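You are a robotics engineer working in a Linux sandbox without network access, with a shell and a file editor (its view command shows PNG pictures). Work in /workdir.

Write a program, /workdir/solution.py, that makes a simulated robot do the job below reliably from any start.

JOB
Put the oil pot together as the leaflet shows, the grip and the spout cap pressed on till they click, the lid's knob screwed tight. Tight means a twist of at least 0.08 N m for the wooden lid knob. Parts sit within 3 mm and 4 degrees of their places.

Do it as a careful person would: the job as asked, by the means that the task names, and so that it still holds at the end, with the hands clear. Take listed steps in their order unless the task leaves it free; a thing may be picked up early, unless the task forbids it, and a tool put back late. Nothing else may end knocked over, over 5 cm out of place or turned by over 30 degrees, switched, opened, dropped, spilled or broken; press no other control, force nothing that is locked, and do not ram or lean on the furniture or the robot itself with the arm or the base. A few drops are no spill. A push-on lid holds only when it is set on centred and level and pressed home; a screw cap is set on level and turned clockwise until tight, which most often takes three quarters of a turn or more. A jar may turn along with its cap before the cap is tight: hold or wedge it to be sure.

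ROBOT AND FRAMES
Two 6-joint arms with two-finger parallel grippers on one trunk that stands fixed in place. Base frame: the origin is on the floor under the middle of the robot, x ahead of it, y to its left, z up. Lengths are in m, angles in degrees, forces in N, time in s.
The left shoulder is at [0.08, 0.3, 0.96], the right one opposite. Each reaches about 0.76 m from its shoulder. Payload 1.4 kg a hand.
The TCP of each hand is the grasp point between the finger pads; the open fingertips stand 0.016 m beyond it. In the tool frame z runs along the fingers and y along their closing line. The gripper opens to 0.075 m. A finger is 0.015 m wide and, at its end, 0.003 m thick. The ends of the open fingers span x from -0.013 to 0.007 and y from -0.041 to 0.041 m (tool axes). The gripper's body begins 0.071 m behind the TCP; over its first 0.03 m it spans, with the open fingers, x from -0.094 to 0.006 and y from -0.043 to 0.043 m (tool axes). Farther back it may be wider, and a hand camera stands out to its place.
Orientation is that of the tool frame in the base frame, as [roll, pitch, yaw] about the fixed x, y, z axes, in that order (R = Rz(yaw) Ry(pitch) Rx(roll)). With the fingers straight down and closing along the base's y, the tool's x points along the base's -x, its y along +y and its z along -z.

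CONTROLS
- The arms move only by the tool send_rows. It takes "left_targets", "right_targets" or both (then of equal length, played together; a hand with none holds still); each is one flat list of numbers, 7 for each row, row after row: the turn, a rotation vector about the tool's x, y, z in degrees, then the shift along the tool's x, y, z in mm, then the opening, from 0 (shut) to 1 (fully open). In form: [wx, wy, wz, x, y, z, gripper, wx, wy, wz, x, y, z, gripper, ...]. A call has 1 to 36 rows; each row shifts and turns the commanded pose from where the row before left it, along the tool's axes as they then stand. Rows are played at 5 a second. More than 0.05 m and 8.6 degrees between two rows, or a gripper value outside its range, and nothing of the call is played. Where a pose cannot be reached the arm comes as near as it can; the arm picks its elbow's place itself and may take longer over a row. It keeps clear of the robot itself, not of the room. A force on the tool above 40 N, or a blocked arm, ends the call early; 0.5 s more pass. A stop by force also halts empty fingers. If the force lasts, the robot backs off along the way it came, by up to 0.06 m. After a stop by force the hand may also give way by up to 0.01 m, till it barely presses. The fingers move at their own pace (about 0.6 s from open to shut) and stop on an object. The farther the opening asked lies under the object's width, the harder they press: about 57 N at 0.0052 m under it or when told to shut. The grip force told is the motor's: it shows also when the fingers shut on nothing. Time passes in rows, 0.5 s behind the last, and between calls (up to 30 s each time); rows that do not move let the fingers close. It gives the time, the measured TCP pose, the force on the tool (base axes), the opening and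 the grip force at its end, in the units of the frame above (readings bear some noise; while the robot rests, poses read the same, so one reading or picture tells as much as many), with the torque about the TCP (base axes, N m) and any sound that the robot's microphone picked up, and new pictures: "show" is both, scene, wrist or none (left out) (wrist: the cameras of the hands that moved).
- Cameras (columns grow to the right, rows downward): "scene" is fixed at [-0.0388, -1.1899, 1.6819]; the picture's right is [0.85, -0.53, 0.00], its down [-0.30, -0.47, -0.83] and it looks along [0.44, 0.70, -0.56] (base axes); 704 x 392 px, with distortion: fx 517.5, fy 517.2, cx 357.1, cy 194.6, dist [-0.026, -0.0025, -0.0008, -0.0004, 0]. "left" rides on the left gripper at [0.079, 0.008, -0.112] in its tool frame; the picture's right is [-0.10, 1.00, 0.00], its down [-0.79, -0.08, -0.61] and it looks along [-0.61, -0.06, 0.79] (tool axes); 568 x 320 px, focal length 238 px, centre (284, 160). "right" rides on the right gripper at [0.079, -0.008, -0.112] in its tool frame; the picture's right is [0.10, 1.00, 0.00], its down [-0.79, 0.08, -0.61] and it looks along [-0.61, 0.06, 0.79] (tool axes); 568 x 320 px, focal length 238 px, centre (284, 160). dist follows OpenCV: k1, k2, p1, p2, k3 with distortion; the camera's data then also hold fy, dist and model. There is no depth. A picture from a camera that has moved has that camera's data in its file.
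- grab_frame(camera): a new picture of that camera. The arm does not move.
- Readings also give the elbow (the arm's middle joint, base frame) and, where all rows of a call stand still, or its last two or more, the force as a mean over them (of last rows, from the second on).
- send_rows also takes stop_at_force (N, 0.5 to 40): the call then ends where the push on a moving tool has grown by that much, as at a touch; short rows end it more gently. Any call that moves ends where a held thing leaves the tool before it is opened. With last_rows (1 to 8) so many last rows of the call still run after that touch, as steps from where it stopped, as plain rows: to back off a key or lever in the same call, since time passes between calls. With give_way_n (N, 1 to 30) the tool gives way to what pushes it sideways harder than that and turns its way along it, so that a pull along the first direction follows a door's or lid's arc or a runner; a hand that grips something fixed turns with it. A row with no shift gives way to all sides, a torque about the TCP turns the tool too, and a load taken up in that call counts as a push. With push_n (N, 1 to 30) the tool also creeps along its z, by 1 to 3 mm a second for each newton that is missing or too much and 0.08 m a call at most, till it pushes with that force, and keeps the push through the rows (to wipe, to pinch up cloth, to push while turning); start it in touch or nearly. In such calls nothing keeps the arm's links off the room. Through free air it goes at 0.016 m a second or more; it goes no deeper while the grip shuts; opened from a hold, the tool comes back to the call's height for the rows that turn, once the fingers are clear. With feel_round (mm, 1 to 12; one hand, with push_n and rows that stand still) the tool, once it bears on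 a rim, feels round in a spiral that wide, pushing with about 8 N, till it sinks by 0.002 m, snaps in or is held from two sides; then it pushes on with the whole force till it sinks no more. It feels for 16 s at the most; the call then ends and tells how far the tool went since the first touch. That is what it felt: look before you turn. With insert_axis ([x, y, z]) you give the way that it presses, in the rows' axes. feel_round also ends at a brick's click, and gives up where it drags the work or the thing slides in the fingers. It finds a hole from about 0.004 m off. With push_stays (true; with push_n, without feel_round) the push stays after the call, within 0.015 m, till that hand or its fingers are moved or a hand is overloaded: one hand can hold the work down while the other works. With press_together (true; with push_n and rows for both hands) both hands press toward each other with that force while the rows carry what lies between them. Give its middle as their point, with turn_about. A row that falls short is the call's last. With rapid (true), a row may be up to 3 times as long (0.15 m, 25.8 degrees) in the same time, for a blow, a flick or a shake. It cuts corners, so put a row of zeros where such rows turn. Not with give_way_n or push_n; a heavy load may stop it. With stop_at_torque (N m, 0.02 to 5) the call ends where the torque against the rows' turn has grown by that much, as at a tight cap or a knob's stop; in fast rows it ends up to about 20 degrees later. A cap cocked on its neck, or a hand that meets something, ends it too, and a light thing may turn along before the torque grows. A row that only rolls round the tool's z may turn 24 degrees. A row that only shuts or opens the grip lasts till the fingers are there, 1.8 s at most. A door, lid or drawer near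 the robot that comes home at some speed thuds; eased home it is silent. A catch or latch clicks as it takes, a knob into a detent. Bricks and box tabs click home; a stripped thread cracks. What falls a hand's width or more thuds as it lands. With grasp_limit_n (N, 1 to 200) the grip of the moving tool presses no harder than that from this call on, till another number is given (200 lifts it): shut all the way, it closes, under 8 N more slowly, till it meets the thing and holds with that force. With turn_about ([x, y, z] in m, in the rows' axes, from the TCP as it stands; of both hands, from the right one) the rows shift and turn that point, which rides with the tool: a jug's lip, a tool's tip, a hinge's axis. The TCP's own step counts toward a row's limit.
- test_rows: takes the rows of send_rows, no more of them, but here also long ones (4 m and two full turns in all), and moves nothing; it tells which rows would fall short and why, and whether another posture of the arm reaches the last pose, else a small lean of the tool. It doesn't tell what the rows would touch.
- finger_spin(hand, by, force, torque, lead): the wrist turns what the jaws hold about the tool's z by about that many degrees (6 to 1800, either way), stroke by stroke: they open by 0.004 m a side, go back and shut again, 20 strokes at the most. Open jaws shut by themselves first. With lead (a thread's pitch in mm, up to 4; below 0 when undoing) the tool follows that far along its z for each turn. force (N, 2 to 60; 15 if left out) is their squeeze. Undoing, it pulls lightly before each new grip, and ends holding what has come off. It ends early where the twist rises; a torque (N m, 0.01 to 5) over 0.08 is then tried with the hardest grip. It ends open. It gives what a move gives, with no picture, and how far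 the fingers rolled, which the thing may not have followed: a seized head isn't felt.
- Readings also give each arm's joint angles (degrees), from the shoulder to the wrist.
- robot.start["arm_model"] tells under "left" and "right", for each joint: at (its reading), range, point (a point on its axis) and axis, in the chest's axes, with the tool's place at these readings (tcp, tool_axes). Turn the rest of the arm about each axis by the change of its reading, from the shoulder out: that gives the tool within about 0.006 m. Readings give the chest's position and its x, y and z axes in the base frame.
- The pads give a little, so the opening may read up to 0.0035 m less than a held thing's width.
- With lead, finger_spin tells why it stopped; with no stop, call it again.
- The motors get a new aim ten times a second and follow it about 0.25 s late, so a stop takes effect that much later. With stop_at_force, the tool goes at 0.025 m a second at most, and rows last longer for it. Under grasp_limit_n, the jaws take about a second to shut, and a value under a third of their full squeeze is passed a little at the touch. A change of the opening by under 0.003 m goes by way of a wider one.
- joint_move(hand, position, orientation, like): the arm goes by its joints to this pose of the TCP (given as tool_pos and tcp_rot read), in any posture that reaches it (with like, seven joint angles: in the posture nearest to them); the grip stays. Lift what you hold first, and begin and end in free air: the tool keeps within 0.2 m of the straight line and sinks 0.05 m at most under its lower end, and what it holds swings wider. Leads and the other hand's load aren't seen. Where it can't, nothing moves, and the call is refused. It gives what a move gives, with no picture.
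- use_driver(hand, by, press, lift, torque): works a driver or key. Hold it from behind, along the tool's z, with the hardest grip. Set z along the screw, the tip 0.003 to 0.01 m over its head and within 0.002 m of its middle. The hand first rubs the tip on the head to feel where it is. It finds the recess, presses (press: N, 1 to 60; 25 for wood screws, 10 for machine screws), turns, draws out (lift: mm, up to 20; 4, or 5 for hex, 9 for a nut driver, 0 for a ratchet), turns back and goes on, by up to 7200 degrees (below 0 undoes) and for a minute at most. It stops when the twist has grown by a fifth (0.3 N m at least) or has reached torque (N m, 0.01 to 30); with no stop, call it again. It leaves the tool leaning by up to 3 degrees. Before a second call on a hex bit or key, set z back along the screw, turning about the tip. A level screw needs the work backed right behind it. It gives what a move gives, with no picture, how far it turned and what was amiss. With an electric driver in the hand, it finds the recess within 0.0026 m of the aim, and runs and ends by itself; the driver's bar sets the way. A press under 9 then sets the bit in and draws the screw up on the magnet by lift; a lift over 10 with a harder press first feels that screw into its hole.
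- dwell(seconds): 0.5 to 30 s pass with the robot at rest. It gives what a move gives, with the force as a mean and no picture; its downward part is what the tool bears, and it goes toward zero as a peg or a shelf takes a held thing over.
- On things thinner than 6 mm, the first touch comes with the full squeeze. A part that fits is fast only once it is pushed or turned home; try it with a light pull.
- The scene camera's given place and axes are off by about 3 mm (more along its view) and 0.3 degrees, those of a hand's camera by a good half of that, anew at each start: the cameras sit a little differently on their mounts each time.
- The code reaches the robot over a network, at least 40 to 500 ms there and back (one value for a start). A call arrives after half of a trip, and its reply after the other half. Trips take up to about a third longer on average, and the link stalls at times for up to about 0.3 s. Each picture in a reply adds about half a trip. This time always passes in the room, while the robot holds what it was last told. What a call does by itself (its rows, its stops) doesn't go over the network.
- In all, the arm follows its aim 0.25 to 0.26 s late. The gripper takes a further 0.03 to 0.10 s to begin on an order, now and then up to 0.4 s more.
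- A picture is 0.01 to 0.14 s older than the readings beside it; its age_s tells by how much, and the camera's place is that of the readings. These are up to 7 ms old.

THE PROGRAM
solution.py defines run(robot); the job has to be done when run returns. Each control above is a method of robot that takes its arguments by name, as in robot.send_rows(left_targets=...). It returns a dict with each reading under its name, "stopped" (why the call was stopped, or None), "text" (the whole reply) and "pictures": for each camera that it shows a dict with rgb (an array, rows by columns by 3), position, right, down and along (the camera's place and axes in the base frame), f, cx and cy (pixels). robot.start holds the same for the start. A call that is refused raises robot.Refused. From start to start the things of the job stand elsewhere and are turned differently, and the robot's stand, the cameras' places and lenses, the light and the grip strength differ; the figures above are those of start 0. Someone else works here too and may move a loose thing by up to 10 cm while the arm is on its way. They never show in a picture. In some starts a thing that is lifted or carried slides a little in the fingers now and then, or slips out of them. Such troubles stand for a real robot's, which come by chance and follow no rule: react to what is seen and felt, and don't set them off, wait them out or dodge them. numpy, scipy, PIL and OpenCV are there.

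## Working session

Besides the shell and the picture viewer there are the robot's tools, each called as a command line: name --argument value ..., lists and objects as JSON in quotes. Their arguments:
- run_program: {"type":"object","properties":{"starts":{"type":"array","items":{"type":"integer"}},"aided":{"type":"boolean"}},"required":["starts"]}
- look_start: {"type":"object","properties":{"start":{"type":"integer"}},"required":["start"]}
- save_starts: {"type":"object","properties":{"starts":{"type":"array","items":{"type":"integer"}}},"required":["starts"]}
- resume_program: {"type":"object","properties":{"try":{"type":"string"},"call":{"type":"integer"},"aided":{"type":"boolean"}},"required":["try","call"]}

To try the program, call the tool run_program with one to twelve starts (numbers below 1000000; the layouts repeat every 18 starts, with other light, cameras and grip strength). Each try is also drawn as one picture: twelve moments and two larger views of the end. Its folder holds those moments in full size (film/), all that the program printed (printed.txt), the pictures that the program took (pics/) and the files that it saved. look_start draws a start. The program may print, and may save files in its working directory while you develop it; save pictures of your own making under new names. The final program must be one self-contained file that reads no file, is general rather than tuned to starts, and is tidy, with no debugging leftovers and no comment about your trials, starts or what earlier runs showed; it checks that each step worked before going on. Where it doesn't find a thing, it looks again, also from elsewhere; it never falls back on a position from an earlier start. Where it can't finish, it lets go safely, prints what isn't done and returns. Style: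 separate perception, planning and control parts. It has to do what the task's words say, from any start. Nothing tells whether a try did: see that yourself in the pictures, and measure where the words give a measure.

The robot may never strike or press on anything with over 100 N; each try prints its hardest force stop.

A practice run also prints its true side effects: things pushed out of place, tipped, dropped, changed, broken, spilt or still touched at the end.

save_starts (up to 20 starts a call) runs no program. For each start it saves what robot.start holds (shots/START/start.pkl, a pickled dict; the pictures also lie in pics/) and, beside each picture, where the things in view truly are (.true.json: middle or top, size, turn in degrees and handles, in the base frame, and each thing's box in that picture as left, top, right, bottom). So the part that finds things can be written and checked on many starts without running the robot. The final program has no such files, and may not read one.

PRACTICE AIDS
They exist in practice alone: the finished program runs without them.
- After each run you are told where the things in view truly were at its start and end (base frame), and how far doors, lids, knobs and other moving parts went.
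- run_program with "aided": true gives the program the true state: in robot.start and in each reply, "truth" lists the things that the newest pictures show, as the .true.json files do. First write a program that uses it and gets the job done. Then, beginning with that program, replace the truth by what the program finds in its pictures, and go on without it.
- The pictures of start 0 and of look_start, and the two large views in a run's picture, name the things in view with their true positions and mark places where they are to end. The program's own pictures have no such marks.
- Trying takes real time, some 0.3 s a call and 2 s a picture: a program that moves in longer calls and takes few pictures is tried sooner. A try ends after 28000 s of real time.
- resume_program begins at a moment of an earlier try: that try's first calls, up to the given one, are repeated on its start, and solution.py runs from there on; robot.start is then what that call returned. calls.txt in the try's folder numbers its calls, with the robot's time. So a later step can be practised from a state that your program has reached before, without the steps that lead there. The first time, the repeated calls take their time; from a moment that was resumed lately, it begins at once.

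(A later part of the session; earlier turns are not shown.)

```bash
cd /workdir && cat src/f_planning.py src/g_arm.py
```

```text
# ======================================================================================
# Planning
# ======================================================================================

CRUISE = BOARD_TOP + 0.115  # over all that stands on the board
LIFT = 0.05
RELEASE = 2 * MM
TIGHT_PLAY = 2.5 * MM
TAB_LEAD = 1 * DEG  # screwing the knob on drags the strainer the other way

# How each part is pinched: the points (mm, with the fingers closing along y) where the lowest corner of the
# fingertips may go, the width between the pads, the play to leave a side when closing in, and the best lean.
Pinch = namedtuple("Pinch", "points width play lean")
PINCHES = {name: Pinch(np.array(points) * MM, width * MM, play * MM, lean * DEG) for name, points, width, play, lean in (
    ("grip", [(0, 0, 36)], 27.8, 8, 15), ("cap", [(0, 0, 5)], 21.8, 8, 15),
    ("cup", [(0, 51, 62), (0, -51, 62)], 1.5, 8, 15), ("cartridge", [(1, 0, 30)], 55.8, 8, 20),
    ("strainer", [(-72, 0, 11), (68, 0, 11)], 22.4, 8, 15), ("lid", [(0, 0, 17)], 23.4, 8, 15),
    ("knob", [(0, 0, 8)], 33.8, 8, 20))}

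Carry = namedtuple("Carry", "cost hand pick")  # pick: the tool's pose in the part's axes


def tool_axes(heading, lean):
    """Fingers pointing down and leaning toward the heading, with a level closing line."""
    return rotation(UP * heading) @ rotation([0, -lean, 0]) @ np.diag([-1.0, 1, -1])


def outlook(chain, inward, reach, height):
    """A tool pose high over the worktop, turned from straight ahead toward the robot's middle."""
    heading = -np.sign(chain.base[1]) * inward
    return frame(chain.base + rotation(UP * heading) @ [reach, 0, height], tool_axes(heading, 8 * DEG))


def rest_pose(chain):
    return outlook(chain, -20 * DEG, 0.24, 0.08)


def survey_poses(scene, hand):
    middle = 0.47 if scene.board is None else scene.board[:, 0].mean()
    reach = np.clip(middle - 0.14, 0.26, 0.36)
    return [outlook(scene.chains[hand], turn * DEG, reach + more, 0.07) for turn, more in ((-20, 0), (10, 0), (40, 0.03))]


@functools.lru_cache(maxsize=None)
def grasps(name):
    """The ways to hold the part, each with its lean and the tool poses (part's axes) that are alike to the part."""
    ways = []
    leans = np.arange(-150, 155, 5) if max(TILTS.get(name, [0])) > 30 else np.arange(0, 65, 5)
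    for lean, (side, point) in itertools.product(leans * DEG, enumerate(PINCHES[name].points)):
        axes = tool_axes(0, lean)
        tool = frame(point + UP * max(((PAD - TIP_CORNERS) @ axes[2]).max(), 5 * MM) - axes @ PAD, axes)
        spins = [(90, -90)[side]] if name == "strainer" else range(0, 360, 12)
        ways.append((lean, [upright((0, 0, 0), spin * DEG) @ tool for spin in spins]))
    return ways


@functools.lru_cache(maxsize=None)
def hand_cloud(opening_mm):
    """Points all over the hand in tool axes, and the extra room that each needs."""
    points, room = [CAMERA + [[6 * MM, 0, -8 * MM]]], [[0.036]]
    for number, piece in enumerate(hand_pieces(opening_mm * MM)):
        box, spacing = piece.reshape(2, 2, 2, 3), (4 if number < 4 else 12) * MM
        for axis in range(3):
            count = int(length(np.diff(box, axis=axis)).max() / spacing) + 2
            box = np.linspace(box.take(0, axis), box.take(1, axis), count, axis=axis)
        shell = np.ones(box.shape[:3], bool)
        shell[1:-1, 1:-1, 1:-1] = False
        points.append(box[shell])
        room.append(np.full(shell.sum(), 0.0 if number < 4 else 4 * MM))
    return np.vstack(points), np.concatenate(room)


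class Space:
    """The room that one hand has, with the parts and the other arm as they now stand."""

    def __init__(self, scene, hand, without=(), other_arm=True):
        self.scene, self.hand, self.chain = scene, hand, scene.chains[hand]
        self.parts = [(SHAPES[name], inverse(scene.pose(name)), name in scene.unsure) for name in scene.local
                      if name not in without and scene.root(name) != hand]
        self.load = [apply(inverse(scene.pose(hand)) @ scene.pose(name), SHAPES[name].skin())
                     for name in scene.local if name not in without and scene.root(name) == hand]
        self.other = None
        if other_arm:
            reading = scene.readings[other_hand(hand)]
            body = apply(scene.pose(other_hand(hand)), np.vstack([hand_cloud(75)[0][::3], CAMERA + cube(0.022)]))
            self.other = cKDTree(np.vstack([body, self.links(scene.chains[other_hand(hand)], reading.joints)]))

    @staticmethod
    def links(chain, joints):
        points = chain.forward(joints)[2]
        return (np.linspace(points[2:4], points[3:5], 6).reshape(-1, 1, 3) + cube(0.03)).reshape(-1, 3)

    def gap(self, tool, opening, load=(), floor=True):
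        """The least distance from the hand, and what it holds, to anything else."""
        points, room = hand_cloud(round(opening / MM))
        points = apply(tool, np.vstack([points, *self.load, *load]))
        room = np.r_[room, np.zeros(len(points) - len(room))]
        x, height = points[:, 0], points[:, 2] - BOARD_TOP
        distance = np.minimum(height + (0 if floor else 0.02) * (room == 0), np.maximum(x - 0.15, height - 0.11))
        if self.scene.board is not None:  # behind the board stand the leaflet and kitchen things
            distance = np.minimum(distance, 0.85 * (self.scene.board[1, 0] + 0.03 + 0.55 * height - x))
        for shape, to_part, unsure in self.parts:
            local = apply(to_part, points)
            outside = np.max([length(local[:, :2]) - shape.extent, local[:, 2] - shape.height, -local[:, 2]], 0)
            near = outside < 0.04
            if near.any():
                distance[near] = np.minimum(distance[near], outside[near] if unsure else shape.distance(local[near]))
        gap = (distance - room).min()
        if self.other is not None:
            own = np.vstack([points[::5], self.links(self.chain, self.chain.solve(tool))])
            gap = min(gap, self.other.query(own, distance_upper_bound=0.08)[0].min() - 0.03)
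        return min(gap, 0.04)

    def strain(self, tool, margin=3 * DEG):
        """The cost of the arm's posture at this pose; infinite out of reach."""
        joints = self.scene.joints_for(self.hand, tool)
        room = self.chain.room(joints)
        if room < margin:
            return np.inf
        return 3 * DEG / room + 0.4 * (joints[5] / (90 * DEG)) ** 2 + 0.4 * ((joints[4] - np.pi / 2) / (60 * DEG)) ** 2

    def is_clear(self, path, opening, margin):
        """Whether the tool poses keep the margin, or near their two ends as much of it as these have."""
        ends = [(pose, self.gap(pose, opening)) for pose in (path[0], path[-1])]
        for pose in path[1:-1]:
            needed = min(gap - 1.5 * MM + 0.25 * max(length((pose - end)[:3, 3]) - 0.02, 0) for end, gap in ends)
            if self.gap(pose, opening) < min(margin, needed):
                return False
        return True

    def route(self, goal, opening):
        """Tool poses that lead clear of things from where the hand is to the goal, or None."""
        if np.isinf(self.strain(goal, 0.3 * DEG)):
            return None
        start = self.scene.pose(self.hand)
        first, last = self.chain.solve(start), self.chain.solve(goal)
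        back = np.array([0, -DEG, 0, 0, 0, 0])
        lifts = sorted(itertools.product((0, 5, 10, 16, 24), repeat=2), key=sum)
        detours = [[first + a * back, last + b * back] for a, b in lifts]
        drawn_in = [np.r_[joints[0], np.radians([-15, 105, 55, 90, 0])] for joints in (first, last)]
        detours += [[first + a * back, *drawn_in, last + b * back] for a, b in lifts[::3]]
        for margin, detour in itertools.product((0.018, 0.008), detours):
            path, corners = [start], [first] + detour + [last]
            for a, b in zip(corners, corners[1:]):
                count = int(np.ceil(np.abs((b - a) * [1, 1, 0.7, 0.5, 0.5, 0.4]).max() / (2.5 * DEG)))
                path += [self.chain.forward(joints)[0] for joints in np.linspace(a, b, count + 1)[1:]]
            path = path[:max(len(path) - 1, 1)] + [goal]
            if self.is_clear(path, opening, margin):
                return path[1:]
        return None

    def viewpoints(self, target, distance, opening, preference):
        """Tool poses from which the hand's camera has the target clear of the fingers, best first."""
        sight = np.array([-np.sin(19 * DEG), 0, np.cos(19 * DEG)])
        choices = []
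        for turn, lean, stretch in itertools.product(range(-90, 91, 15), range(0, 56, 9), (1.0, 1.2, 1.45)):
            heading = self.chain.bearing(target) + turn * DEG
            axes = tool_axes(heading, lean * DEG)
            tool = frame(target - axes @ (CAMERA + sight * distance * stretch), axes)
            choices.append((self.strain(tool) + 2 * (stretch - 1) + preference(heading, lean * DEG), tool))
        choices = sorted((item for item in choices if np.isfinite(item[0])), key=lambda item: item[0])
        return (tool for _, tool in choices if self.gap(tool, opening) > 0.022)


class Stop:
    """A pose in which a part is taken up or put down, reached straight from above."""

    def __init__(self, scene, name, pose, rise, play, holds=None):
        self.pose, self.rise, self.opening = pose, rise, PINCHES[name].width + 2 * play
        self.margin = (1 if holds else 4) * DEG
        self.spaces = {hand: Space(scene, hand, [name], other_arm=False) for hand in HANDS}
        holds = holds or {(hand, number): tools for hand in HANDS for number, (_, tools) in enumerate(grasps(name))}
        self.choices = {key: sorted((self.strain(key[0], pose @ tool), i, tool) for i, tool in enumerate(tools))
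                        for key, tools in holds.items()}
        self.best = functools.lru_cache(maxsize=None)(self.choose)

    def strain(self, hand, tool):
        if tool[2, 2] > -0.24 or abs(tool[2, 1]) > 0.25 or tool[2, 0] > 0.6:
            return np.inf
        strain = self.spaces[hand].strain(raised(tool, self.rise), self.margin)
        if np.isfinite(strain):
            strain = max(strain, self.spaces[hand].strain(tool, self.margin))
        return strain + 15 * tool[2, 1] ** 2

    def least(self, key):
        return self.choices[key][0][0]

    def choose(self, key):
        """The cost and tool pose (part's axes) of the best among the alike poses for this hand and grasp."""
        best = np.inf, None
        for strain, _, tool in self.choices[key]:
            if strain >= best[0]:
                break
            gap = min(self.spaces[key[0]].gap(raised(self.pose @ tool, height), self.opening, floor=False)
                      for height in (0, 0.015, 0.035))
            cost = strain + 3 * max(1 - gap / 0.012, 0) ** 2
            if gap > 0.4 * MM * self.margin / DEG and cost < best[0]:
                best = cost, tool
        return best


def carry_bounds(name, start, end):
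    """For each hand and grasp the least that a carry can cost, and the share of its lean in that; lowest first."""
    leans = [(lean - PINCHES[name].lean) ** 2 / (25 * DEG) ** 2 for lean, _ in grasps(name)]
    return sorted((leans[key[1]] + start.least(key) + end.least(key), leans[key[1]], key) for key in start.choices)


def plan_carry(name, start, end):
    """The best hand and grasp to take the part from one stop to another."""
    best = Carry(np.inf, None, None)
    for bound, leaning, key in carry_bounds(name, start, end):
        if bound >= best.cost:
            break
        taking, pick = start.best(key)
        if leaning + taking + end.best(key)[0] < best.cost:
            best = Carry(leaning + taking + end.best(key)[0], key[0], pick)
    return best


def free_places(scene, name, lying):
    """Poses on the board in which the part can stand, or else lie, clear of the others."""
    shape, margin = SHAPES[name], min(SHAPES[name].radius + 0.03, 0.06)
    others = [(SHAPES[part], inverse(scene.pose(part))) for part in scene.local if part != name]
    headings = np.arange(0, 360, 30 if name == "strainer" or lying else 360) * DEG
    for x, y, heading in itertools.product(scene.board[0, 0] + margin + np.array([0, 0.06]),
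                                           np.arange(scene.board[0, 1] + margin, scene.board[1, 1] - margin, 0.06), headings):
        pose = shifted(resting(name, 100 * DEG * lying, heading), (x, y, BOARD_TOP))
        if all(other.distance(apply(to_other @ pose, shape.skin())).min() > 0.03 for other, to_other in others):
            yield pose


def plan_relay(scene, name, start, holds=None):
    """A carry to a place on the board from which, gripped anew, the part can go on to its seat; and that place."""
    end = seat_stop(scene, name)
    best = np.inf, Carry(np.inf, None, None), None
    for lying in (False, True)[:1 + (90 in TILTS.get(name, ()))]:
        options = []
        for pose in free_places(scene, name, lying):
            onward = Stop(scene, name, pose, LIFT, PINCHES[name].play)
            place = Stop(scene, name, pose, LIFT, RELEASE, holds) if holds else onward
            options.append((carry_bounds(name, start or place, place)[0][0] + carry_bounds(name, onward, end)[0][0], place, onward))
        for bound, place, onward in sorted(options, key=lambda item: item[0])[:25]:
            if bound >= best[0]:
                break
            first = plan_carry(name, start or place, place)
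            cost = first.cost + plan_carry(name, onward, end).cost + length(place.pose[:3, 3] - scene.middle(name))
            if cost < best[0]:
                best = cost, first, place.pose
        if best[2] is not None:
            break
    return best[1:]


def seat_pose(scene, name):
    """Where the part goes: between the middles of the pot and of the part under it, if it has play there."""
    pot, foot = scene.pose("pot"), apply(scene.pose(SEATS[name].carrier), SEATS[name].foot)
    if name in ("strainer", "lid"):
        foot = foot + np.clip(apply(pot, foot_on_pot(name)) - foot, -MM, MM)
    return frame(foot, pot[:3, :3] @ rotation(UP * TAB_LEAD * (name == "strainer")))


def seat_stop(scene, name, holds=None):
    """The part's place on the pot. The fingers that hold the cartridge may not fit all the way down."""
    pose, short = seat_pose(scene, name), 0.02 if name == "cartridge" else 0.0
    rise = max(SEATS[name].depth + 0.014, CRUISE - pose[2, 3])
    return Stop(scene, name, raised(pose, short), rise - short, RELEASE, holds)


def taking_stop(scene, name, play):
    pose = scene.pose(name)
    rise = max(LIFT, CRUISE - apply(pose, PINCHES[name].points[0])[2])
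    if scene.carrier[name]:
        rise = max(SEATS[name].depth + 0.014 - scene.misfit(name)[2], 0.03)
    return Stop(scene, name, pose, rise, play)


def holding(scene, name):
    """The hold that a hand now has on the part, in the form that stops take."""
    spins = [0] if name == "strainer" else range(0, 360, 6)
    return {(scene.carrier[name], 0): [upright((0, 0, 0), spin * DEG) @ inverse(scene.local[name]) for spin in spins]}


def plan_taking(scene, name):
    """Where and how to take the part: so that it can go straight to its seat, or else by way of the board."""
    for play in (PINCHES[name].play, TIGHT_PLAY):
        start = taking_stop(scene, name, play)
        carry = plan_carry(name, start, seat_stop(scene, name))
        carry = carry if carry.hand else plan_relay(scene, name, start)[0]
        if carry.hand:
            break
    return start, carry


def plan_aside(scene, name):
    """The nearest place on the board where the held part can be set down, or None."""
    lying = tilt_of(scene.pose(name)) > 45 * DEG
    for pose in sorted(free_places(scene, name, lying), key=lambda pose: length(pose[:3, 3] - scene.middle(name))):
        stop = Stop(scene, name, pose, LIFT, RELEASE, holding(scene, name))
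        if plan_carry(name, stop, stop).hand:
            return pose
    return None


def plan_strokes(scene):
    """The hand, its pose from the knob's foot at the start of a stroke, and the stroke's angle."""
    foot = seat_pose(scene, "knob")[:3, 3]
    step, opening, choices = 6 * DEG, PINCHES["knob"].width + 2 * PINCHES["knob"].play, []
    for hand in HANDS:
        space = Space(scene, hand, ["knob"], other_arm=False)

        def is_open(tool, turn):
            tool = upright(foot, space.chain.bearing(foot) + turn) @ tool
            return (all(np.isfinite(space.strain(raised(tool, height), margin))
                        for height, margin in ((0, 6 * DEG), (0.03, DEG))) and space.gap(tool, opening) > 0.008)

        for lean, tools in grasps("knob"):
            if 0 <= lean < 60 * DEG and is_open(tools[0], 0):
                ahead, back = (next((k for k in range(10) if not is_open(tools[0], way * (k + 1))), 10) for way in (-step, step))
                if ahead + back > 5:
                    cost = (lean / (25 * DEG)) ** 2 + 3 * (16 / (ahead + back)) ** 2
                    start = upright((0, 0, 0), space.chain.bearing(foot) + back * step) @ tools[0]
                    choices.append((cost, hand, start, (ahead + back) * step))
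    return min(choices, key=lambda item: item[0], default=[None] * 4)[1:]


# ======================================================================================
# Control: the arms
# ======================================================================================

class Setback(Exception):
    """A step went wrong in a way that a fresh attempt may mend."""


class Arm:
    """Moves one hand to true poses, allowing for the errors of its readings and its soft joints."""

    STIFFNESS = np.array([80, 80, 80, 40, 10, 10])  # N m for each radian that a joint lags
    TOUCH = 0.008  # the lag of a hand that has met something

    def __init__(self, robot, scene, hand):
        self.robot, self.scene, self.hand = robot, scene, hand
        self.aim = self.reading.pose
        self.opening = FULL_OPENING
        self.reply, self.clicked = None, False

    @property
    def reading(self):
        return self.scene.readings[self.hand]

    @property
    def pose(self):
        return self.scene.pose(self.hand)

    @property
    def lag(self):
        """How far the hand is held off its aim; it presses the harder the farther that is."""
        return (self.reading.pose - self.aim)[:3, 3]

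    def play(self, aims, rest=0, stride=0.03, swing=8 * DEG, **options):
        """Sends the commanded pose through the aims. Gives why it was stopped, or None."""
        rows, reached = [], []
        for aim in aims:
            start = reached[-1] if reached else self.aim
            step = pose_to_step(inverse(start) @ aim)
            count = int(max(length(step[:3]) / stride, length(step[3:]) / swing)) + 1
            reached += [start @ step_to_pose(step * (k + 1) / count) for k in range(count)]
        reached += [reached[-1] if reached else self.aim] * rest
        for before, after in zip([self.aim] + reached, reached):
            step = pose_to_step(inverse(before) @ after)
            rows.append([*step[3:] / DEG, *step[:3] / MM, self.opening / FULL_OPENING])
        for first in range(0, len(rows), 36):
            targets = {self.hand + "_targets": np.ravel(rows[first:first + 36]).tolist()}
            self.reply = self.robot.send_rows(**targets, **options)
            self.scene.note(self.reply)
            self.clicked |= re.search("heard:.*(snap|click)", self.reply["text"]) is not None
            self.aim = reached[:first + 36][-1]
            if self.reply["stopped"] or "out of reach" in self.reply["text"]:
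                self.aim = self.reading.pose
                return self.reply["stopped"] or f"the {self.hand} hand is at the end of its reach"
        return None

    def move(self, aims, **options):
        stopped = self.play(aims, **options)
        if stopped:
            raise Setback(stopped)

    def follow(self, path, rest=2, **options):
        self.move([self.scene.aim_for(self.hand, pose) for pose in path], rest=rest, **options)

    def picture(self):
        """A picture from the hand's camera, taken at rest."""
        for _ in range(4):
            before = self.reading.pose
            self.play([], rest=1, show="wrist")
            if length((self.reading.pose - before)[:3, 3]) < 1.2 * MM:
                break
        return self.reply["pictures"][self.hand]

    def travel(self, goal, opening=None):
        """Goes to the pose by a clear route, with the fingers set to the opening on the way."""
        opening = self.opening if opening is None else min(opening, FULL_OPENING)
        path = Space(self.scene, self.hand).route(goal, max(opening, self.reading.opening))
        if path is None:
            raise Setback(f"the {self.hand} hand has no clear way")
        self.opening = opening
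        self.follow(path, rest=3)
        if length(self.lag) > 0.012:
            self.aim = self.reading.pose
            self.follow([goal])

    def error(self, goal):
        """The shift and turn (base axes) that the hand lacks to the goal."""
        pose = self.pose
        return np.r_[(goal - pose)[:3, 3], rotation_vector(goal[:3, :3] @ pose[:3, :3].T)]

    def nudge(self, step, stride=0.008, **options):
        """Shifts and turns the aim so that the hand truly moves by this step (base axes)."""
        pose = self.pose
        goal = frame(pose[:3, 3] + step[:3], rotation(step[3:]) @ pose[:3, :3])
        change = inverse(self.scene.aim_for(self.hand, pose)) @ self.scene.aim_for(self.hand, goal)
        self.move([self.aim @ change], stride=stride, **options)

    def rise(self, height):
        self.nudge(np.r_[UP * height, 0, 0, 0], rest=1)

    def settle(self, goal, level=0.8 * MM, height=1.5 * MM, attempts=8):
        """Corrects the aim till the hand truly rests at the goal."""
        for _ in range(attempts):
            error = self.error(goal)
            there = length(error[:2]) < level and abs(error[2]) < height and length(error[3:]) < 0.8 * DEG
            if there or length(self.lag) > 0.014:
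                return
            self.nudge(error * min(0.8, 0.006 / length(error[:3])))

    def sink(self, goal, beyond=0.005, lag=TOUCH):
        """Feels its way straight down through the goal till it lags so far or is so far beyond it.

        Gives the hand's height over the goal.
        """
        for _ in range(60):
            error = self.error(goal)
            left, bearing = beyond - error[2], self.lag[2] > 0.006
            if self.lag[2] > lag or left < 0.8 * MM:
                break
            down = min(left, np.clip(-0.5 * error[2], (3 if bearing else 2) * MM, 6 * MM))
            self.nudge(np.r_[0.6 * error[:2], 0, 0.5 * error[3:]] * (0.4 if bearing else 1) - np.r_[UP * down, 0, 0, 0])
        return -self.error(goal)[2]

    def pressing(self, reading, point, force):
        """The aim that makes a hand, which is read at this pose, press straight down on the point with the force."""
        chain = self.scene.chains[self.hand]
        joints = chain.solve(reading)
        tool, twists, _ = chain.forward(joints)
        torques = force * twists.T @ np.r_[UP, np.cross(point, UP)]
        return chain.forward(joints - torques / self.STIFFNESS)[0] @ inverse(tool) @ reading

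    def press(self, point, force):
        self.move([self.pressing(self.reading.pose, point, force)], stride=0.01)

    def ease(self):
        """Stops pressing."""
        if self.lag[2] > 4.5 * MM or length(self.lag[:2]) > 4.5 * MM:
            self.press(self.pose[:3, 3], 0.5)

    def twist(self, axis, angle, shift, force, pace, **options):
        """Turns the hand clockwise about an upright axis, pressing down and shifting it on the way.

        Tells whether the growing torque stopped it.
        """
        start, count = self.pose, int(angle / pace) + 1
        self.press(axis, force)
        path = [shifted(turned(start, axis, -angle * share), shift * share) for share in np.arange(1, count + 1) / count]
        stopped = self.play([self.pressing(self.scene.aim_for(self.hand, pose), axis, force) for pose in path], **options)
        if stopped and "torque" not in stopped:
            raise Setback(stopped)
        self.ease()
        return bool(stopped)

    def set_fingers(self, opening, **options):
        self.opening = min(opening, FULL_OPENING)
        self.play([], rest=2, **options)

    def holds(self, name):
        width = PINCHES[name].width
        return self.opening == 0 and max(width - 5 * MM, 1.3 * MM) < self.reading.opening < width + 5 * MM

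    def pinch(self, name):
        opening = self.opening
        self.set_fingers(0.0, grasp_limit_n=40)
        if not self.holds(name):
            self.set_fingers(opening)
            raise Setback(f"the fingers missed the {name}")

    def back_off(self):
        """Stops pressing and rises till the hand, and what it holds, are clear of things."""
        self.ease()
        space, height = Space(self.scene, self.hand, other_arm=False), 0.0
        while (height < 0.1 and space.gap(raised(self.pose, height), self.reading.opening) < 0.012
               and np.isfinite(space.strain(raised(self.pose, height + 0.005), DEG))):
            height += 0.005
        if height:
            self.rise(height)
```

```bash
cd /workdir && cat src/h_lookout.py src/i_job.py
```

```text
# ======================================================================================
# Control: looking
# ======================================================================================

class Lookout:
    """Moves the cameras about till the scene knows where a part is."""

    def __init__(self, robot, scene, arms):
        self.robot, self.scene, self.arms = robot, scene, arms

    def picture(self, camera):
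        picture = self.arms[camera].picture() if camera in HANDS else self.robot.grab_frame(camera=camera)["pictures"][camera]
        for arm in self.arms.values():
            name = self.scene.held_by(arm.hand)
            if name and not arm.holds(name):
                raise Setback(f"the {name} has slipped out of the fingers")
        return self.scene.add_view(camera, picture)

    def look(self, camera):
        return self.scene.study(self.picture(camera))

    def park(self, hand):
        """Takes an empty hand out of the way."""
        arm, pose = self.arms[hand], rest_pose(self.scene.chains[hand])
        if length(arm.error(pose)[:3]) > 0.03 and not self.scene.held_by(hand):
            arm.travel(pose)

    def view_from(self, hand, target, distance, preference):
        """Brings the hand's camera to a view of the target. Tells whether there was one."""
        arm, space = self.arms[hand], Space(self.scene, hand)
        opening = arm.reading.opening if self.scene.held_by(hand) else FULL_OPENING
        for tool in itertools.islice(space.viewpoints(target, distance, opening, preference), 3):
            if space.route(tool, opening) is not None:
                arm.travel(tool, None if self.scene.held_by(hand) else opening)
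                return True
        return False

    def watch(self, hand, target):
        """Sets the other hand's camera to see the target past this hand's fingers. Gives the cameras that watch it."""
        own = np.arctan2(*self.scene.pose(hand)[1::-1, 0])

        def preference(heading, lean):
            return 6 * (abs(np.cos(heading - own)) - 0.55) ** 2 + 2 * abs(lean - 35 * DEG)

        return [hand, other_hand(hand)][:1 + self.view_from(other_hand(hand), target, 0.24, preference)]

    def close_views(self, target):
        """Takes pictures of the target from one side after another."""
        scene = self.scene
        for hand in sorted(HANDS, key=lambda hand: bool(scene.held_by(hand)) + length(scene.chains[hand].base - target)):
            bearing = scene.chains[hand].bearing(target)
            for turn, slant, distance in ((0, 15, 0.2), (55, 25, 0.17), (-55, 25, 0.17)):
                def preference(heading, lean):
                    return 2 * abs(heading - bearing - turn * DEG) + 2 * abs(lean - slant * DEG)

                self.park(other_hand(hand))
                if self.view_from(hand, target, distance, preference):
                    yield self.picture(hand)

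    def wide_views(self):
        """Takes pictures of the whole worktop, one after another."""
        for hand in HANDS:
            self.park(hand)
        yield self.picture("scene")
        for hand, arm in self.arms.items():
            if not self.scene.held_by(hand):
                for pose in survey_poses(self.scene, hand):
                    if Space(self.scene, hand).route(pose, FULL_OPENING) is not None:
                        arm.travel(pose, FULL_OPENING)
                        yield self.picture(hand)
                self.park(hand)

    def survey(self):
        """Raises the hands, and finds the board and as many of the parts as show."""
        scene, views = self.scene, []
        for hand, arm in self.arms.items():
            arm.follow([shifted(arm.pose, [-0.02, 0, max(0.95 - arm.pose[2, 3], 0)]), rest_pose(scene.chains[hand])])
        for view in self.wide_views():
            views.append(view)
            scene.find_board()
        if scene.board is None:
            raise Setback("the board is not in sight")
        for view in views:
            scene.study(view)
            scene.search_missing(view, 15)
        scene.study(views[0])
        scene.find_board()
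        for view in views[1:]:
            scene.search_missing(view, 180)
        for name in list(scene.unsure):
            scene.unsure[name] = scene.views.index(views[0])
            scene.make_sure(name)
        return True

    def seek(self, name):
        """Looks for a missing part: first where it last was, then all over the worktop."""
        scene = self.scene
        last = scene.pose(name) if name in scene.local else scene.dropped.get(name)
        close = () if last is None else itertools.islice(self.close_views(scene.floor(last[:3, 3])), 3)
        for view in itertools.chain(close, self.wide_views()):
            scene.study(view)
            if not scene.is_missing(name) or scene.search_seat(view, name) or scene.search(view, name, scene.worktop(name), 180):
                return
        raise Setback(f"the {name} is not in sight")

    def locate(self, name):
        """Makes sure where the part is, and how it stands or lies."""
        scene = self.scene
        if scene.is_missing(name):
            self.seek(name)
        views = self.close_views(scene.middle(name))
        while not scene.make_sure(name):
            view = next(views, None)
            if view is not None:
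                scene.study(view)
            if view is None or scene.is_missing(name):
                scene.disbelieve(name)
                raise Setback(f"the {name} cannot be made out")

    def inspect(self, name):
        """Measures anew how the part sits on the pot."""
        scene = self.scene
        target = apply(scene.pose("pot"), foot_on_pot(name) + [0, -0.03 * (name == "strainer"), SHAPES[name].height])
        seen = 0
        for view in itertools.islice(self.close_views(target), 4):
            seen += bool(scene.study(view).get(name))
            if seen == 2:
                return True
        return bool(seen)


# ======================================================================================
# Control: the job
# ======================================================================================

class Job:
    """The steps of the leaflet. Each step's method does one move and tells whether the step is then done."""

    ATTEMPTS = 16
    CLICKING = ("grip", "cap")
    LOOSE = ("cup", "strainer", "lid")

    def __init__(self, robot):
        self.troubles = (Setback, robot.Refused)
        self.scene = Scene({hand: Chain(robot.start, hand) for hand in HANDS})
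        self.scene.note(robot.start)
        self.arms = {hand: Arm(robot, self.scene, hand) for hand in HANDS}
        self.lookout = Lookout(robot, self.scene, self.arms)
        self.tight = False

    # Taking

    def grasp(self, name, stop, carry):
        """Brings the fingers round the part, looking at it on the way, and shuts them."""
        scene, arm = self.scene, self.arms[carry.hand]
        self.lookout.park(other_hand(arm.hand))
        arm.travel(raised(stop.pose @ carry.pick, stop.rise), stop.opening)
        overlap = apply(stop.pose, SHAPES[name].skin())[:, 2].max() - apply(stop.pose @ carry.pick, TIP_CORNERS)[:, 2].min()
        for height in (min(overlap + 0.012, stop.rise), 0.012):
            self.check_unmoved(name, stop.pose, self.lookout.look(arm.hand).get(name) or scene.carrier[name])
            tool = scene.pose(name) @ carry.pick
            arm.follow([raised(tool, height)], stride=0.012)
        if arm.sink(tool, beyond=0.0) > 2 * MM:  # a finger has met something beside the part
            arm.ease()
            arm.settle(raised(tool, 0.009), attempts=4)
            arm.set_fingers(PINCHES[name].width + 2 * TIGHT_PLAY)
            arm.sink(tool, beyond=0.0)
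        arm.ease()
        arm.settle(tool, 1.2 * MM, 2 * MM, 4)
        if length(arm.error(tool)[:3]) > 5 * MM:
            raise Setback(f"the fingers do not get round the {name}")
        arm.pinch(name)
        return arm

    def check_unmoved(self, name, before, seen=True):
        step = pose_to_step(inverse(before) @ self.scene.pose(name))
        if not seen:
            self.scene.doubts[name] += 1
        if not seen or length(step * [1, 1, 1, 0.05, 0.05, 0.05]) > 0.012 or self.scene.root(name) in self.scene.unsure:
            raise Setback(f"the {name} is not where it was")

    def take(self, name):
        stop, carry = plan_taking(self.scene, name)
        if carry.hand is None:
            raise Setback(f"neither hand can take the {name}")
        arm = self.grasp(name, stop, carry)
        self.scene.pick_up(name, arm.hand)
        arm.rise(stop.rise)
        self.lookout.look(arm.hand)

    # Putting

    def approach(self, name, stop):
        """Carries the held part to over the stop. Gives the turn that it has there about its own axis."""
        arm = self.arms[self.scene.carrier[name]]
        tool = stop.best((arm.hand, 0))[1]
        self.lookout.park(other_hand(arm.hand))
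        arm.travel(raised(stop.pose @ tool, stop.rise))
        self.scene.slacken(name)
        return upright((0, 0, 0), yaw_of(tool @ self.scene.local[name]))

    def let_go(self, name, carrier, rise):
        arm = self.arms[self.scene.carrier[name]]
        arm.ease()
        self.scene.hand_over(name, carrier)
        arm.set_fingers(PINCHES[name].width + 2 * (RELEASE if name == "cartridge" else 0.005))
        arm.rise(rise)

    def put_down(self, name, pose):
        """Sets the held part on the board."""
        scene, arm = self.scene, self.arms[self.scene.carrier[name]]
        if pose is None:
            raise Setback(f"the {name} cannot be put down as it is held")
        spin = self.approach(name, Stop(scene, name, pose, LIFT, RELEASE, holding(scene, name)))
        self.lookout.look(arm.hand)
        tool = pose @ spin @ inverse(scene.local[name])
        arm.follow([raised(tool, 0.012)], stride=0.012)
        if arm.sink(tool) > 6 * MM:
            raise Setback(f"something is under the {name}")
        self.let_go(name, None, LIFT)
        scene.leave_on_board(name)
        self.lookout.look(arm.hand)

    def line_up(self, name, stop):
        """Holds the part just over its seat. Gives the tool's pose with the part home, and the cameras that watch."""
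        scene, arm, seat = self.scene, self.arms[self.scene.carrier[name]], SEATS[name]
        pot = scene.pose("pot")
        spin = self.approach(name, stop)
        scene.loosen("pot", spread(1, 0, 0, 0.5))
        self.check_unmoved("pot", pot, scene.stack_verdict("pot", self.lookout.look(arm.hand)) is not False)
        cameras = self.lookout.watch(arm.hand, raised(seat_pose(scene, name), seat.depth)[:3, 3])
        for watching in (cameras[1:], cameras):
            for camera in watching:
                self.lookout.look(camera)
            self.check_unmoved("pot", pot)
            tool = seat_pose(scene, name) @ spin @ inverse(scene.local[name])
            if length(arm.error(raised(tool, seat.depth + 0.008))[:3]) > 0.012:
                arm.follow([raised(tool, seat.depth + 0.010)], stride=0.012)
            arm.settle(raised(tool, seat.depth + 0.006), 0.8 * MM, 2.5 * MM)
            scene.slacken(name, 0.3)
        return tool, cameras

    def press_on(self, arm, name, tool):
        """Slides the part onto its post, and presses harder and harder till it clicks."""
        if arm.sink(tool) > SEATS[name].depth - 3 * MM or not (arm.clicked or arm.sink(tool, lag=0.014) < 8 * MM):
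            raise Setback(f"the {name} does not go on")
        touching, point = arm.reading.pose, self.scene.pose(name)[:3, 3]
        for force in (3, 4.5, 6, 7.5, 9, 11, 14, 18, 24):
            if not arm.clicked and arm.error(tool)[2] < (3 + force / 2) * MM:  # any deeper, the pot is tipping
                arm.move([arm.pressing(touching, point, force)], stride=0.01)
        if not arm.clicked:
            raise Setback(f"the {name} did not click")

    def lower_in(self, arm, name, tool):
        """Lowers the part into its seat, or as far as there is room to open the fingers."""
        space, opening = Space(self.scene, arm.hand, [name]), PINCHES[name].width + 2 * RELEASE
        heights = np.arange(22 if name == "cartridge" else 0) * MM
        short = max((height for height in heights if space.gap(raised(tool, height), opening) < 2 * MM), default=0)
        if arm.sink(raised(tool, short), beyond=0.0 if short else 0.005) > SEATS[name].proud:
            raise Setback(f"the {name} does not go in")

    def put_on(self, name, stop):
        scene, arm, seat = self.scene, self.arms[self.scene.carrier[name]], SEATS[name]
        tool, cameras = self.line_up(name, stop)
        (self.press_on if name in self.CLICKING else self.lower_in)(arm, name, tool)
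        self.let_go(name, seat.carrier, max(seat.depth + arm.error(tool)[2], 0.03))
        scene.place(name, seat.carrier, frame(seat.foot), spread(1.5, 1.5, 1.5, 2))
        scene.loosen("pot", spread(2, 0, 0, 1.5))
        if not any([self.lookout.look(camera).get(name) for camera in cameras] + [arm.clicked]):
            if not self.lookout.inspect(name):
                scene.lose(name)

    # Checking and straightening

    def is_seated(self, name):
        scene = self.scene
        if scene.root(name) != "pot":
            return False
        if name in self.CLICKING:
            return any(arm.clicked for arm in self.arms.values())
        return (scene.local[name][2, 3] - SEATS[name].foot[2] < SEATS[name].proud
                and tilt_of(scene.local[name]) < (8 if name == "knob" else 3.5) * DEG)

    def straighten(self, name):
        """Shifts and turns a part that sits on the pot to the middle of its place, without lifting it off."""
        scene = self.scene
        stop = Stop(scene, name, scene.pose(name), 0.03, PINCHES[name].play)
        carry = plan_carry(name, stop, stop)
        if carry.hand is None:
            return
        arm = self.grasp(name, stop, carry)
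        scene.pick_up(name, arm.hand)
        try:
            self.lookout.look(arm.hand)
            seat = seat_pose(scene, name)
            spin = 0.0 if name == "strainer" else yaw_of(inverse(seat) @ scene.pose(name))
            arm.settle(raised(seat @ upright((0, 0, 0), spin) @ inverse(scene.local[name]), 0.5 * MM), 0.6 * MM)
        finally:
            self.let_go(name, SEATS[name].carrier, stop.rise)
        scene.loosen(name, spread(1, 1, 1, 1))
        self.lookout.inspect(name)

    def centre(self, name, share):
        """Straightens the part if it is off by over this share of what the job allows. Tells whether it then fits."""
        if self.scene.offset(name) > share:
            self.lookout.inspect(name)
        for _ in range(2):
            if self.scene.offset(name) > share:
                self.straighten(name)
        return self.scene.offset(name) < 1

    # Screwing

    def stroke(self, arm, start, angle, force, pace, **options):
        """Grips the knob anew and turns it, pressing the lid down so that it holds still. Tells whether it stopped."""
        scene = self.scene
        axis = seat_pose(scene, "knob")[:3, 3]
        start = shifted(start, axis + UP * 2 * MM)
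        back = wrapped(yaw_of(arm.pose @ inverse(start)))
        if abs(back) > 4 * DEG or arm.error(start)[2] < -2 * MM:
            arm.set_fingers(PINCHES["knob"].width + 2 * PINCHES["knob"].play)
            arm.follow([turned(start, axis, turn) for turn in np.linspace(back, 0, int(abs(back) / (7.5 * DEG)) + 2)[1:]], rest=1)
            arm.settle(start, 1.2 * MM, 2 * MM, 3)
            arm.pinch("knob")
        scene.stir()
        self.lookout.look(arm.hand)
        axis = scene.pose("knob")[:3, 3]
        inward = np.clip(2 * (scene.pose("pot")[:3, 3] - axis), -5 * MM, 5 * MM) * [1, 1, 0]
        return arm.twist(axis, angle, inward, force, pace, **options)

    def screw(self):
        """Gives the knob about one turn, and the last twist once it is snug. Tells whether it is tight."""
        scene = self.scene
        hand, start, sweep = plan_strokes(scene)
        if hand is None:
            raise Setback("neither hand can turn the knob")
        stop = Stop(scene, "knob", scene.pose("knob"), 0.03, PINCHES["knob"].play)
        arm = self.grasp("knob", stop, Carry(0, hand, inverse(stop.pose) @ shifted(start, stop.pose[:3, 3])))
        try:
            for _ in range(round(400 * DEG / sweep)):
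                if self.stroke(arm, start, sweep, 7, 5 * DEG, stop_at_torque=0.05):
                    self.stroke(arm, start, 32 * DEG, 13, 2 * DEG)
                    if self.stroke(arm, start, 20 * DEG, 13, 1.5 * DEG, stop_at_torque=TIGHT_TWIST):
                        return True
            return False
        finally:
            arm.ease()
            arm.set_fingers(stop.opening)
            arm.rise(stop.rise)
            scene.stir()

    # The steps

    def mount(self, name):
        scene = self.scene
        self.lookout.locate("pot")
        self.lookout.locate(name)
        if self.is_seated(name):
            return name not in self.LOOSE or self.centre(name, 0.65)
        if scene.carrier[name] not in HANDS:
            self.take(name)
        holds = holding(scene, name)
        stop = seat_stop(scene, name, holds)
        if plan_carry(name, stop, stop).hand:
            self.put_on(name, stop)
        else:
            self.put_down(name, plan_relay(scene, name, None, holds)[1])
        return False

    def tighten(self):
        self.lookout.locate("pot")
        self.tight = self.tight or self.screw()
        self.lookout.inspect("strainer")
        fitting = [self.centre(name, 0.65 if self.tight else 0.85) for name in ("strainer", "lid")[:1 + self.tight]]
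        return self.tight and all(fitting)

    def recover(self):
        """After a setback: notes what has slipped out of the fingers, and backs the hands off."""
        for arm in self.arms.values():
            name = self.scene.held_by(arm.hand)
            with contextlib.suppress(*self.troubles):
                if name in self.CLICKING and arm.clicked:
                    self.let_go(name, "pot", SEATS[name].depth)
                elif name and not arm.holds(name):
                    self.scene.lose(name)
                arm.back_off()

    def attempt(self, step):
        """Repeats the step, recovering from setbacks, till it is done. Tells whether it is."""
        for arm in self.arms.values():
            arm.clicked = False
        for _ in range(self.ATTEMPTS):
            try:
                if step():
                    return True
            except self.troubles as trouble:
                print(f"Setback: {trouble}.")
                self.recover()
        return False

    def withdraw(self):
        """Sets down what is still held, and takes the hands clear."""
        for hand in HANDS:
            name = self.scene.held_by(hand)
            if name:
                self.put_down(name, plan_aside(self.scene, name))
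        for hand in HANDS:
            self.lookout.park(hand)
        return True

    def run(self):
        steps = [("find the parts", self.lookout.survey)]
        steps += [(f"put the {name} on", functools.partial(self.mount, name)) for name in SEATS]
        steps += [("screw the knob tight", self.tighten)]
        while steps and self.attempt(steps[0][1]):
            print(f"Done: {steps.pop(0)[0]}.")
        if not self.attempt(self.withdraw):
            steps.append(("take the hands clear", None))
        print("Not done: " + "; ".join(text for text, _ in steps) + "." if steps else "The oil pot is put together.")


def run(robot):
    Job(robot).run()
```

```bash
cd /workdir && cat dev/spy.py dev/t4.py dev/edit.py; ls runs dev
```

```text
import pickle, os, time, traceback
np.set_printoptions(suppress=True,linewidth=220,precision=1)
U=spread(1,1,1,1)
TN={'pot':'oil pot','cup':'filter cup','lid':'oil pot lid','strainer':'mesh strainer','cartridge':'charcoal cartridge','grip':'wooden grip','knob':'wooden lid knob','cap':'spout cap'}
MID={'pot':[7,0,50],'strainer':[0,-13.5,12.3],'cup':[0,0,39],'lid':[0,0,17.4],'cartridge':[0,0,21],'grip':[0,0,33],'knob':[0,0,13],'cap':[0,0,9]}
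TRACE=[None]; T0=time.time()
def say(*a):
    if TRACE[0] is None: TRACE[0]=open('trace.txt','w')
    print(f'[{SPY.n} {SPY.t:.0f}s {time.time()-T0:.0f}r]',*a,file=TRACE[0],flush=True)
class Spy:
    def __init__(s): s.n=0; s.log=[]; s.truth={}; s.pics=[]; s.last=None; s.t=0; s.quiet=0; s.viewn=[]
    def see(s,r):
        for th in r.get('truth') or []: s.truth[th['name']]=th
    def __getattr__(s,k):
        f=getattr(s.robot,k)
        if k in('start','Refused'): return f
        def call(**kw):
            r=f(**kw); s.n+=1; s.see(r); s.last=r
            s.log.append(dict(r,call=k,args=kw,n=s.n))
            odd=[l for l in r['text'].split('\n') if l.strip() and not l.startswith(('time_s','left_','right_','chest','truth','stops so far','head pan','left joints allow','right joints allow'))]
            if k!='grab_frame' and (r['stopped'] or (odd and 'show' not in kw) or 'heard' in r['text']): say('  TEXT',{a:b for a,b in kw.items() if 'targets' not in a},' | '.join(odd)[:400])
            if r.get('time_s'): s.t=r['time_s']
            return r
        return call
SPY=Spy()
def tdiff(scene,n):
    th=SPY.truth.get(TN[n])
    if th is None or n not in scene.local: return ''
    T=scene.pose(n); return f"err{(apply(T,np.array(MID[n])*MM)-th['centre'])*1000} tilt {tilt_of(T)/DEG:.1f}/{th['tilt']}"+(f" yaw {wrapped(yaw_of(T)-th['yaw']*DEG)/DEG:.1f}" if n in('pot','strainer') else '')
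def tpose(n):
    th=SPY.truth.get(TN[n]); return th and upright(th['centre'],th['yaw']*DEG)@frame(-np.array(MID[n])*MM)
def tmis(n):
    if tpose(n) is None or tpose('pot') is None: return ''
    m=pose_to_step(inverse(tpose('pot')@frame(foot_on_pot(n)))@tpose(n))/U
    return f"TRUE{m[:3]} t{SPY.truth[TN[n]]['tilt']}"+(f" y{m[5]:.0f}" if n=='strainer' else '')
def wrap(cls,name,after=None,before=None):
    f=getattr(cls,name)
    def g(self,*a,**k):
        if before: before(self,*a,**k)
        r=f(self,*a,**k)
        if after: after(self,r,*a,**k)
        return r
    setattr(cls,name,g)
NOTES=[]; LAST={}
_cs=colour_share
def colour_share(*a): LAST['col']=_cs(*a); return LAST['col']
_ip=is_plain
def is_plain(*a): LAST['plain']=np.array(a[:2],float); return _ip(*a)
wrap(Scene,'fit',lambda self,r,*a:LAST.update(fit=r))
wrap(Scene,'sightings',lambda self,r,*a:LAST.update(sight=r))
def _b(self,*a): self.surprise=-1
def _a(self,r,view,name,*a):
    f=LAST['fit']
    if f and not SPY.quiet: NOTES.append(f"{name[:4]}{'+' if r else '?' if r is None else '-'}%.2f/%d/%.1f/%.1f/%.0f"%(f.share,f.count,*LAST['col'],self.surprise))
wrap(Scene,'confirm',_a,_b)
wrap(Scene,'add_view',lambda self,r,*a:SPY.viewn.append(SPY.n))
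def keep(self,view):
    st=self.setting(view); i=self.views.index(view)
    SPY.pics.append(dict(n=SPY.viewn[i],i=i,cam=view.camera,P={n:self.in_view(view,n)[0] for n in self.local},arms=(st[0][0].planes,st[0][0].first,st[0][1])))
def _a(self,r,view):
    say('look',self.views.index(view),view.camera,' '.join(NOTES).replace('0.','.')); NOTES.clear(); keep(self,view)
wrap(Scene,'study',_a)
wrap(Scene,'search',lambda self,r,view,name,*a:(LAST.get('sight') or a[1:]==(180,)) and say('  search',self.views.index(view),name,r,[(round(float(s),2),(p[:2,3]*1000).round().tolist(),round(tilt_of(p)/DEG)) for s,p in LAST.get('sight',[])[:2]],tdiff(self,name)),lambda *a:LAST.pop('sight',0))
wrap(Scene,'find_turn',lambda self,r,name:say('  turn',name,r,LAST['plain'],tdiff(self,name)))
def _b(self,name): SPY.quiet=1; LAST['plain']=None
def _a(self,r,name): SPY.quiet=0; say('  lie',name,r,LAST['plain'],tdiff(self,name))
wrap(Scene,'find_lie',_a,_b)
wrap(Scene,'lose',None,lambda self,name:say('LOST',name,self.pose(name)[:3,3]*1000,'by',self.carrier[name]))
wrap(Arm,'settle',lambda self,r,goal,*a,**k:say('  settle',self.hand,self.error(goal)/U))
wrap(Arm,'set_fingers',lambda self,r,o,**k:say('  fingers',self.hand,round(o*1000,1),'->',round(self.reading.opening*1000,1),SPY.last[self.hand+'_gripper_force']))
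wrap(Arm,'travel',lambda self,r,goal,*a:say('  travel',self.hand,goal[:3,3]*1000,'q',(self.reading.joints/DEG).round(),'err',self.error(goal)/U))
wrap(Arm,'back_off',lambda self,r:say('  backoff',self.hand,self.pose[:3,3]*1000))
SINK=[]
def _st(self): return '%.1f,%.1f,%.1f L%.0f F%.0f'%(*(-self.error(SINK[0])[:3]*1000),self.lag[2]*1000,self.reading.force[2])
wrap(Arm,'move',lambda self,r,*a,**k:SINK and SINK.append(_st(self)))
def _a(self,r,*a,**k): say('  sink',round(r*1000,1),' | '.join(SINK[1:][-9:])); del SINK[1:]
def _b(self,goal,*a,**k): SINK[:]=[goal]
wrap(Arm,'sink',_a,_b)
wrap(Job,'press_on',lambda self,*a:say('  press',' | '.join(SINK[1:])))
def stack(sc,*names):
    for n in names: n in sc.local and say('   SITS',n,sc.misfit(n)/U,tmis(n))
wrap(Job,'take',lambda self,r,name:say('took',name,self.scene.carrier[name],'lean',round(180-tilt_of(self.scene.local[name])/DEG),tdiff(self.scene,name)))
wrap(Job,'line_up',lambda self,r,name,stop:say('lined',name,tdiff(self.scene,name),'pot',tdiff(self.scene,'pot'),r[1]))
wrap(Job,'put_on',lambda self,r,name,stop:(say('PUT',name,'pot',SPY.truth.get(TN['pot'],{}).get('centre'),SPY.truth.get(TN['pot'],{}).get('yaw')),stack(self.scene,name)))
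wrap(Job,'put_down',lambda self,r,name,pose:say('PUTDOWN',name,pose[:3,3]*1000,tdiff(self.scene,name)))
wrap(Job,'straighten',lambda self,r,name:say('STRAIGHTENED',name),lambda self,name:(checkpoint(self,'str'),say('STRAIGHTEN',name)))
wrap(Lookout,'inspect',lambda self,r,name:(say('inspected',name,r),stack(self.scene,*[n for n in('cup','strainer','lid',name)[:3+(name not in LOOSE)] if self.scene.root(n)=='pot'])))
wrap(Lookout,'seek',lambda self,r,name:say('found',name,tdiff(self.scene,name)),lambda self,name:say('SEEK',name))
REL=[None,0]
def _rel():
    t=SPY.truth
    if TN['knob'] not in t or TN['lid'] not in t: return ''
    rel=t[TN['knob']]['yaw']-t[TN['lid']]['yaw']
    if REL[0] is not None: REL[1]+=wrapped((rel-REL[0]+40)*DEG)/DEG-40
    REL[0]=rel; return f"REL {REL[1]:.0f} lidyaw {t[TN['lid']]['yaw']} knobz {t[TN['knob']]['foot_top_z'][0]-t[TN['lid']]['foot_top_z'][0]:.3f} t{t[TN['knob']]['tilt']}"
wrap(Arm,'twist',lambda self,r,axis,angle,shift,*a,**k:say('  twist',round(angle/DEG),'stop',r,'shift',shift[:2]*1000),lambda self,axis,*a,**k:say('  before',_rel(),'lid',self.scene.misfit('lid')[:2]*1000,tmis('lid'),'str',tmis('strainer'),'cup',tmis('cup'),'inhand',apply(inverse(self.pose),axis)*1000))
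wrap(Job,'recover',lambda self,r:checkpoint(self,'rec'),lambda self:say('SETBACK',traceback.format_exc().strip().split('\n')[-1][:200]))
OPS=[]; DEPTH=[0]
def record(name):
    f=getattr(Scene,name)
    def g(self,*a):
        if not DEPTH[0]:
            b=[('view',self.views.index(x)) if isinstance(x,View) else ('reply',SPY.n) if isinstance(x,dict) else x for x in a]
            OPS.append((name,b,SPY.n,dict(self.unsure)))
        DEPTH[0]+=1
        try: return f(self,*a)
        finally: DEPTH[0]-=1
    setattr(Scene,name,g)
for _n in 'note add_view find_board study search_missing make_sure search search_seat pick_up slacken loosen hand_over place leave_on_board stir lose disbelieve leave_on_seat'.split():
    if hasattr(Scene,_n): record(_n)
SK=('mean','covariance','local','carrier','board','unsure','doubts','dropped')
def checkpoint(job,tag):
    sc=job.scene
    pickle.dump(dict(n=SPY.n,start={k:v for k,v in job.first.items() if k!='pictures'},scene={k:getattr(sc,k) for k in SK},readings={h:tuple(sc.readings[h]) for h in HANDS},arms={h:(a.aim,a.opening) for h,a in job.arms.items()},step=job.step,tight=job.tight,truth=SPY.truth),open(f'ck_{SPY.n}.pkl','wb')); say('CHECKPOINT',tag)
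def restore(job,ck):
    for k,v in ck['scene'].items(): setattr(job.scene,k,v)
    for h,a in job.arms.items(): a.aim,a.opening=ck['arms'][h]
    job.scene.readings={h:Reading(*ck['readings'][h]) for h in HANDS}
    job.scene.unsure={n:0 for n in job.scene.unsure}; job.tight=ck['tight']; job.first=ck['start']; SPY.n=ck['n']; SPY.truth.update(ck['truth']); job.skip=ck['step']
_attempt=Job.attempt
def attempt(self,step):
    self.step+=1
    if self.step<self.skip: return True
    if self.step==1: [say(n,tdiff(self.scene,n)) for n in SHAPES]
    if self.step: checkpoint(self,f'step {self.step}')
    return _attempt(self,step)
Job.attempt=attempt
def run(robot):
    SPY.robot=robot; SPY.see(robot.start); SPY.log.append(dict(robot.start,call='start',n=0))
    if robot.start.get('time_s',1)>0:
        ck=pickle.load(open(open('/workdir/dev/resume.txt').read().strip(),'rb')); SPY.start=ck['start']; job=Job(SPY); restore(job,ck); SPY.log[0]['ck']=ck
    else:
        job=Job(SPY); job.first=robot.start; job.skip=0
    job.step=-1; SPY.job=job
    try:
        job.run(); SPY.grab_frame(camera='scene'); say('END'); stack(job.scene,*SEATS); say(_rel())
    except Exception: traceback.print_exc(); say(traceback.format_exc())
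    pickle.dump((SPY.log,SPY.pics),open('spy.pkl','wb')); pickle.dump(OPS,open('ops.pkl','wb'))
exec(open('/workdir/dev/off.py').read())
import json
class R:
    Refused=KeyboardInterrupt
    def __init__(s,S): s.start=S
def truejob(st):
    S=pickle.load(open(f'/workdir/shots/{st}/start.pkl','rb'))
    tr=[]
    for f in glob.glob(f'/workdir/shots/{st}/pics/*.true.json'): tr+=json.load(open(f))['things']
    if st==1:
        for r in load('007_start1'): tr+=r.get('truth') or []
    TP=truths([{'truth':tr}]); b=[x for x in tr if 'green prep' in x['name']]
    job=Job(R(S)); E=job.scene
    if not b or 'pot' not in TP: return None
    E.board=np.array(b[0]['centre'][:2])+np.array([[-.11,-.4],[.11,.4]])
    for n,T in TP.items(): E.place(n,None,T,spread(1,1,1,1))
    return job
if __name__=='__main__':
  for st in [int(a) for a in sys.argv[1:]] or range(18):
    job=truejob(st); t=time.time()
    if job is None: print(st,'no truth'); continue
    E=job.scene; p=E.pose('pot')
    msg=f"{st:2d} pot {p[0,3]:.2f} {p[1,3]:5.2f} {yaw_of(p)/DEG:4.0f} r {min(length((p[:3,3]-E.chains[h].base)[:2]) for h in HANDS):.2f}"
    for n in SEATS:
        if n in E.local:
            stop,c=plan_taking(E,n); direct=plan_carry(n,stop,seat_stop(E,n)).hand
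            msg+=f" {n[:4]}:"+('-------' if c.hand is None else f"{c.hand[0]}{180-tilt_of(c.pick)/DEG:2.0f}/{c.cost:3.1f}")+('' if direct else "via")
        else: msg+=f" {n[:4]}:   ?   "
        E.place(n,SEATS[n].carrier,frame(SEATS[n].foot),spread(1,1,1,1))
    h,s0,sw=plan_strokes(E); stop=Stop(E,'strainer',E.pose('strainer'),0.03,0.008); c=plan_carry('strainer',stop,stop)
    stop=Stop(E,'lid',E.pose('lid'),0.03,0.008); c2=plan_carry('lid',stop,stop)
    msg+=f" screw {h} {180-tilt_of(s0)/DEG:.0f} {sw/DEG:.0f} tab {c.hand} {c.cost:.1f} lid {c2.hand}"
    print(msg,round(time.time()-t,1),flush=True)
def edit(p,*pairs):
    s=open(p).read()
    for a,b in zip(pairs[::2],pairs[1::2]):
        assert s.count(a)==1,(p,a,s.count(a))
        s=s.replace(a,b)
    open(p,'w').write(s)
dev:
ba0.py
base0.py
boxfit.py
calls.py
e1.py
e2.py
e3.py
e4.py
edit.py
em.py
fit0.py
fr.py
geo.py
geolib.py
jba.pkl
jba.py
kin.py
lm.py
off.py
ov.py
par.json
patch.py
per.py
replay.py
resume.txt
spy.py
spy_old.py
stiff.py
sur.py
t1.py
t2.py
t3.py
t4.py
t5.py
t6.py
t7.py
x1.py
x2.py
x3.py
x4.py

runs:
002_start0
003_start4
004_start2
004_start5
005_start4
006_start4
007_start1
007_start3
007_start7
008_start1
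009_start1
009_start11
009_start4
010_start1
011_start1
012_start1
013_start1
014_start1
015_start1
017_start0
017_start10
017_start11
017_start3
```

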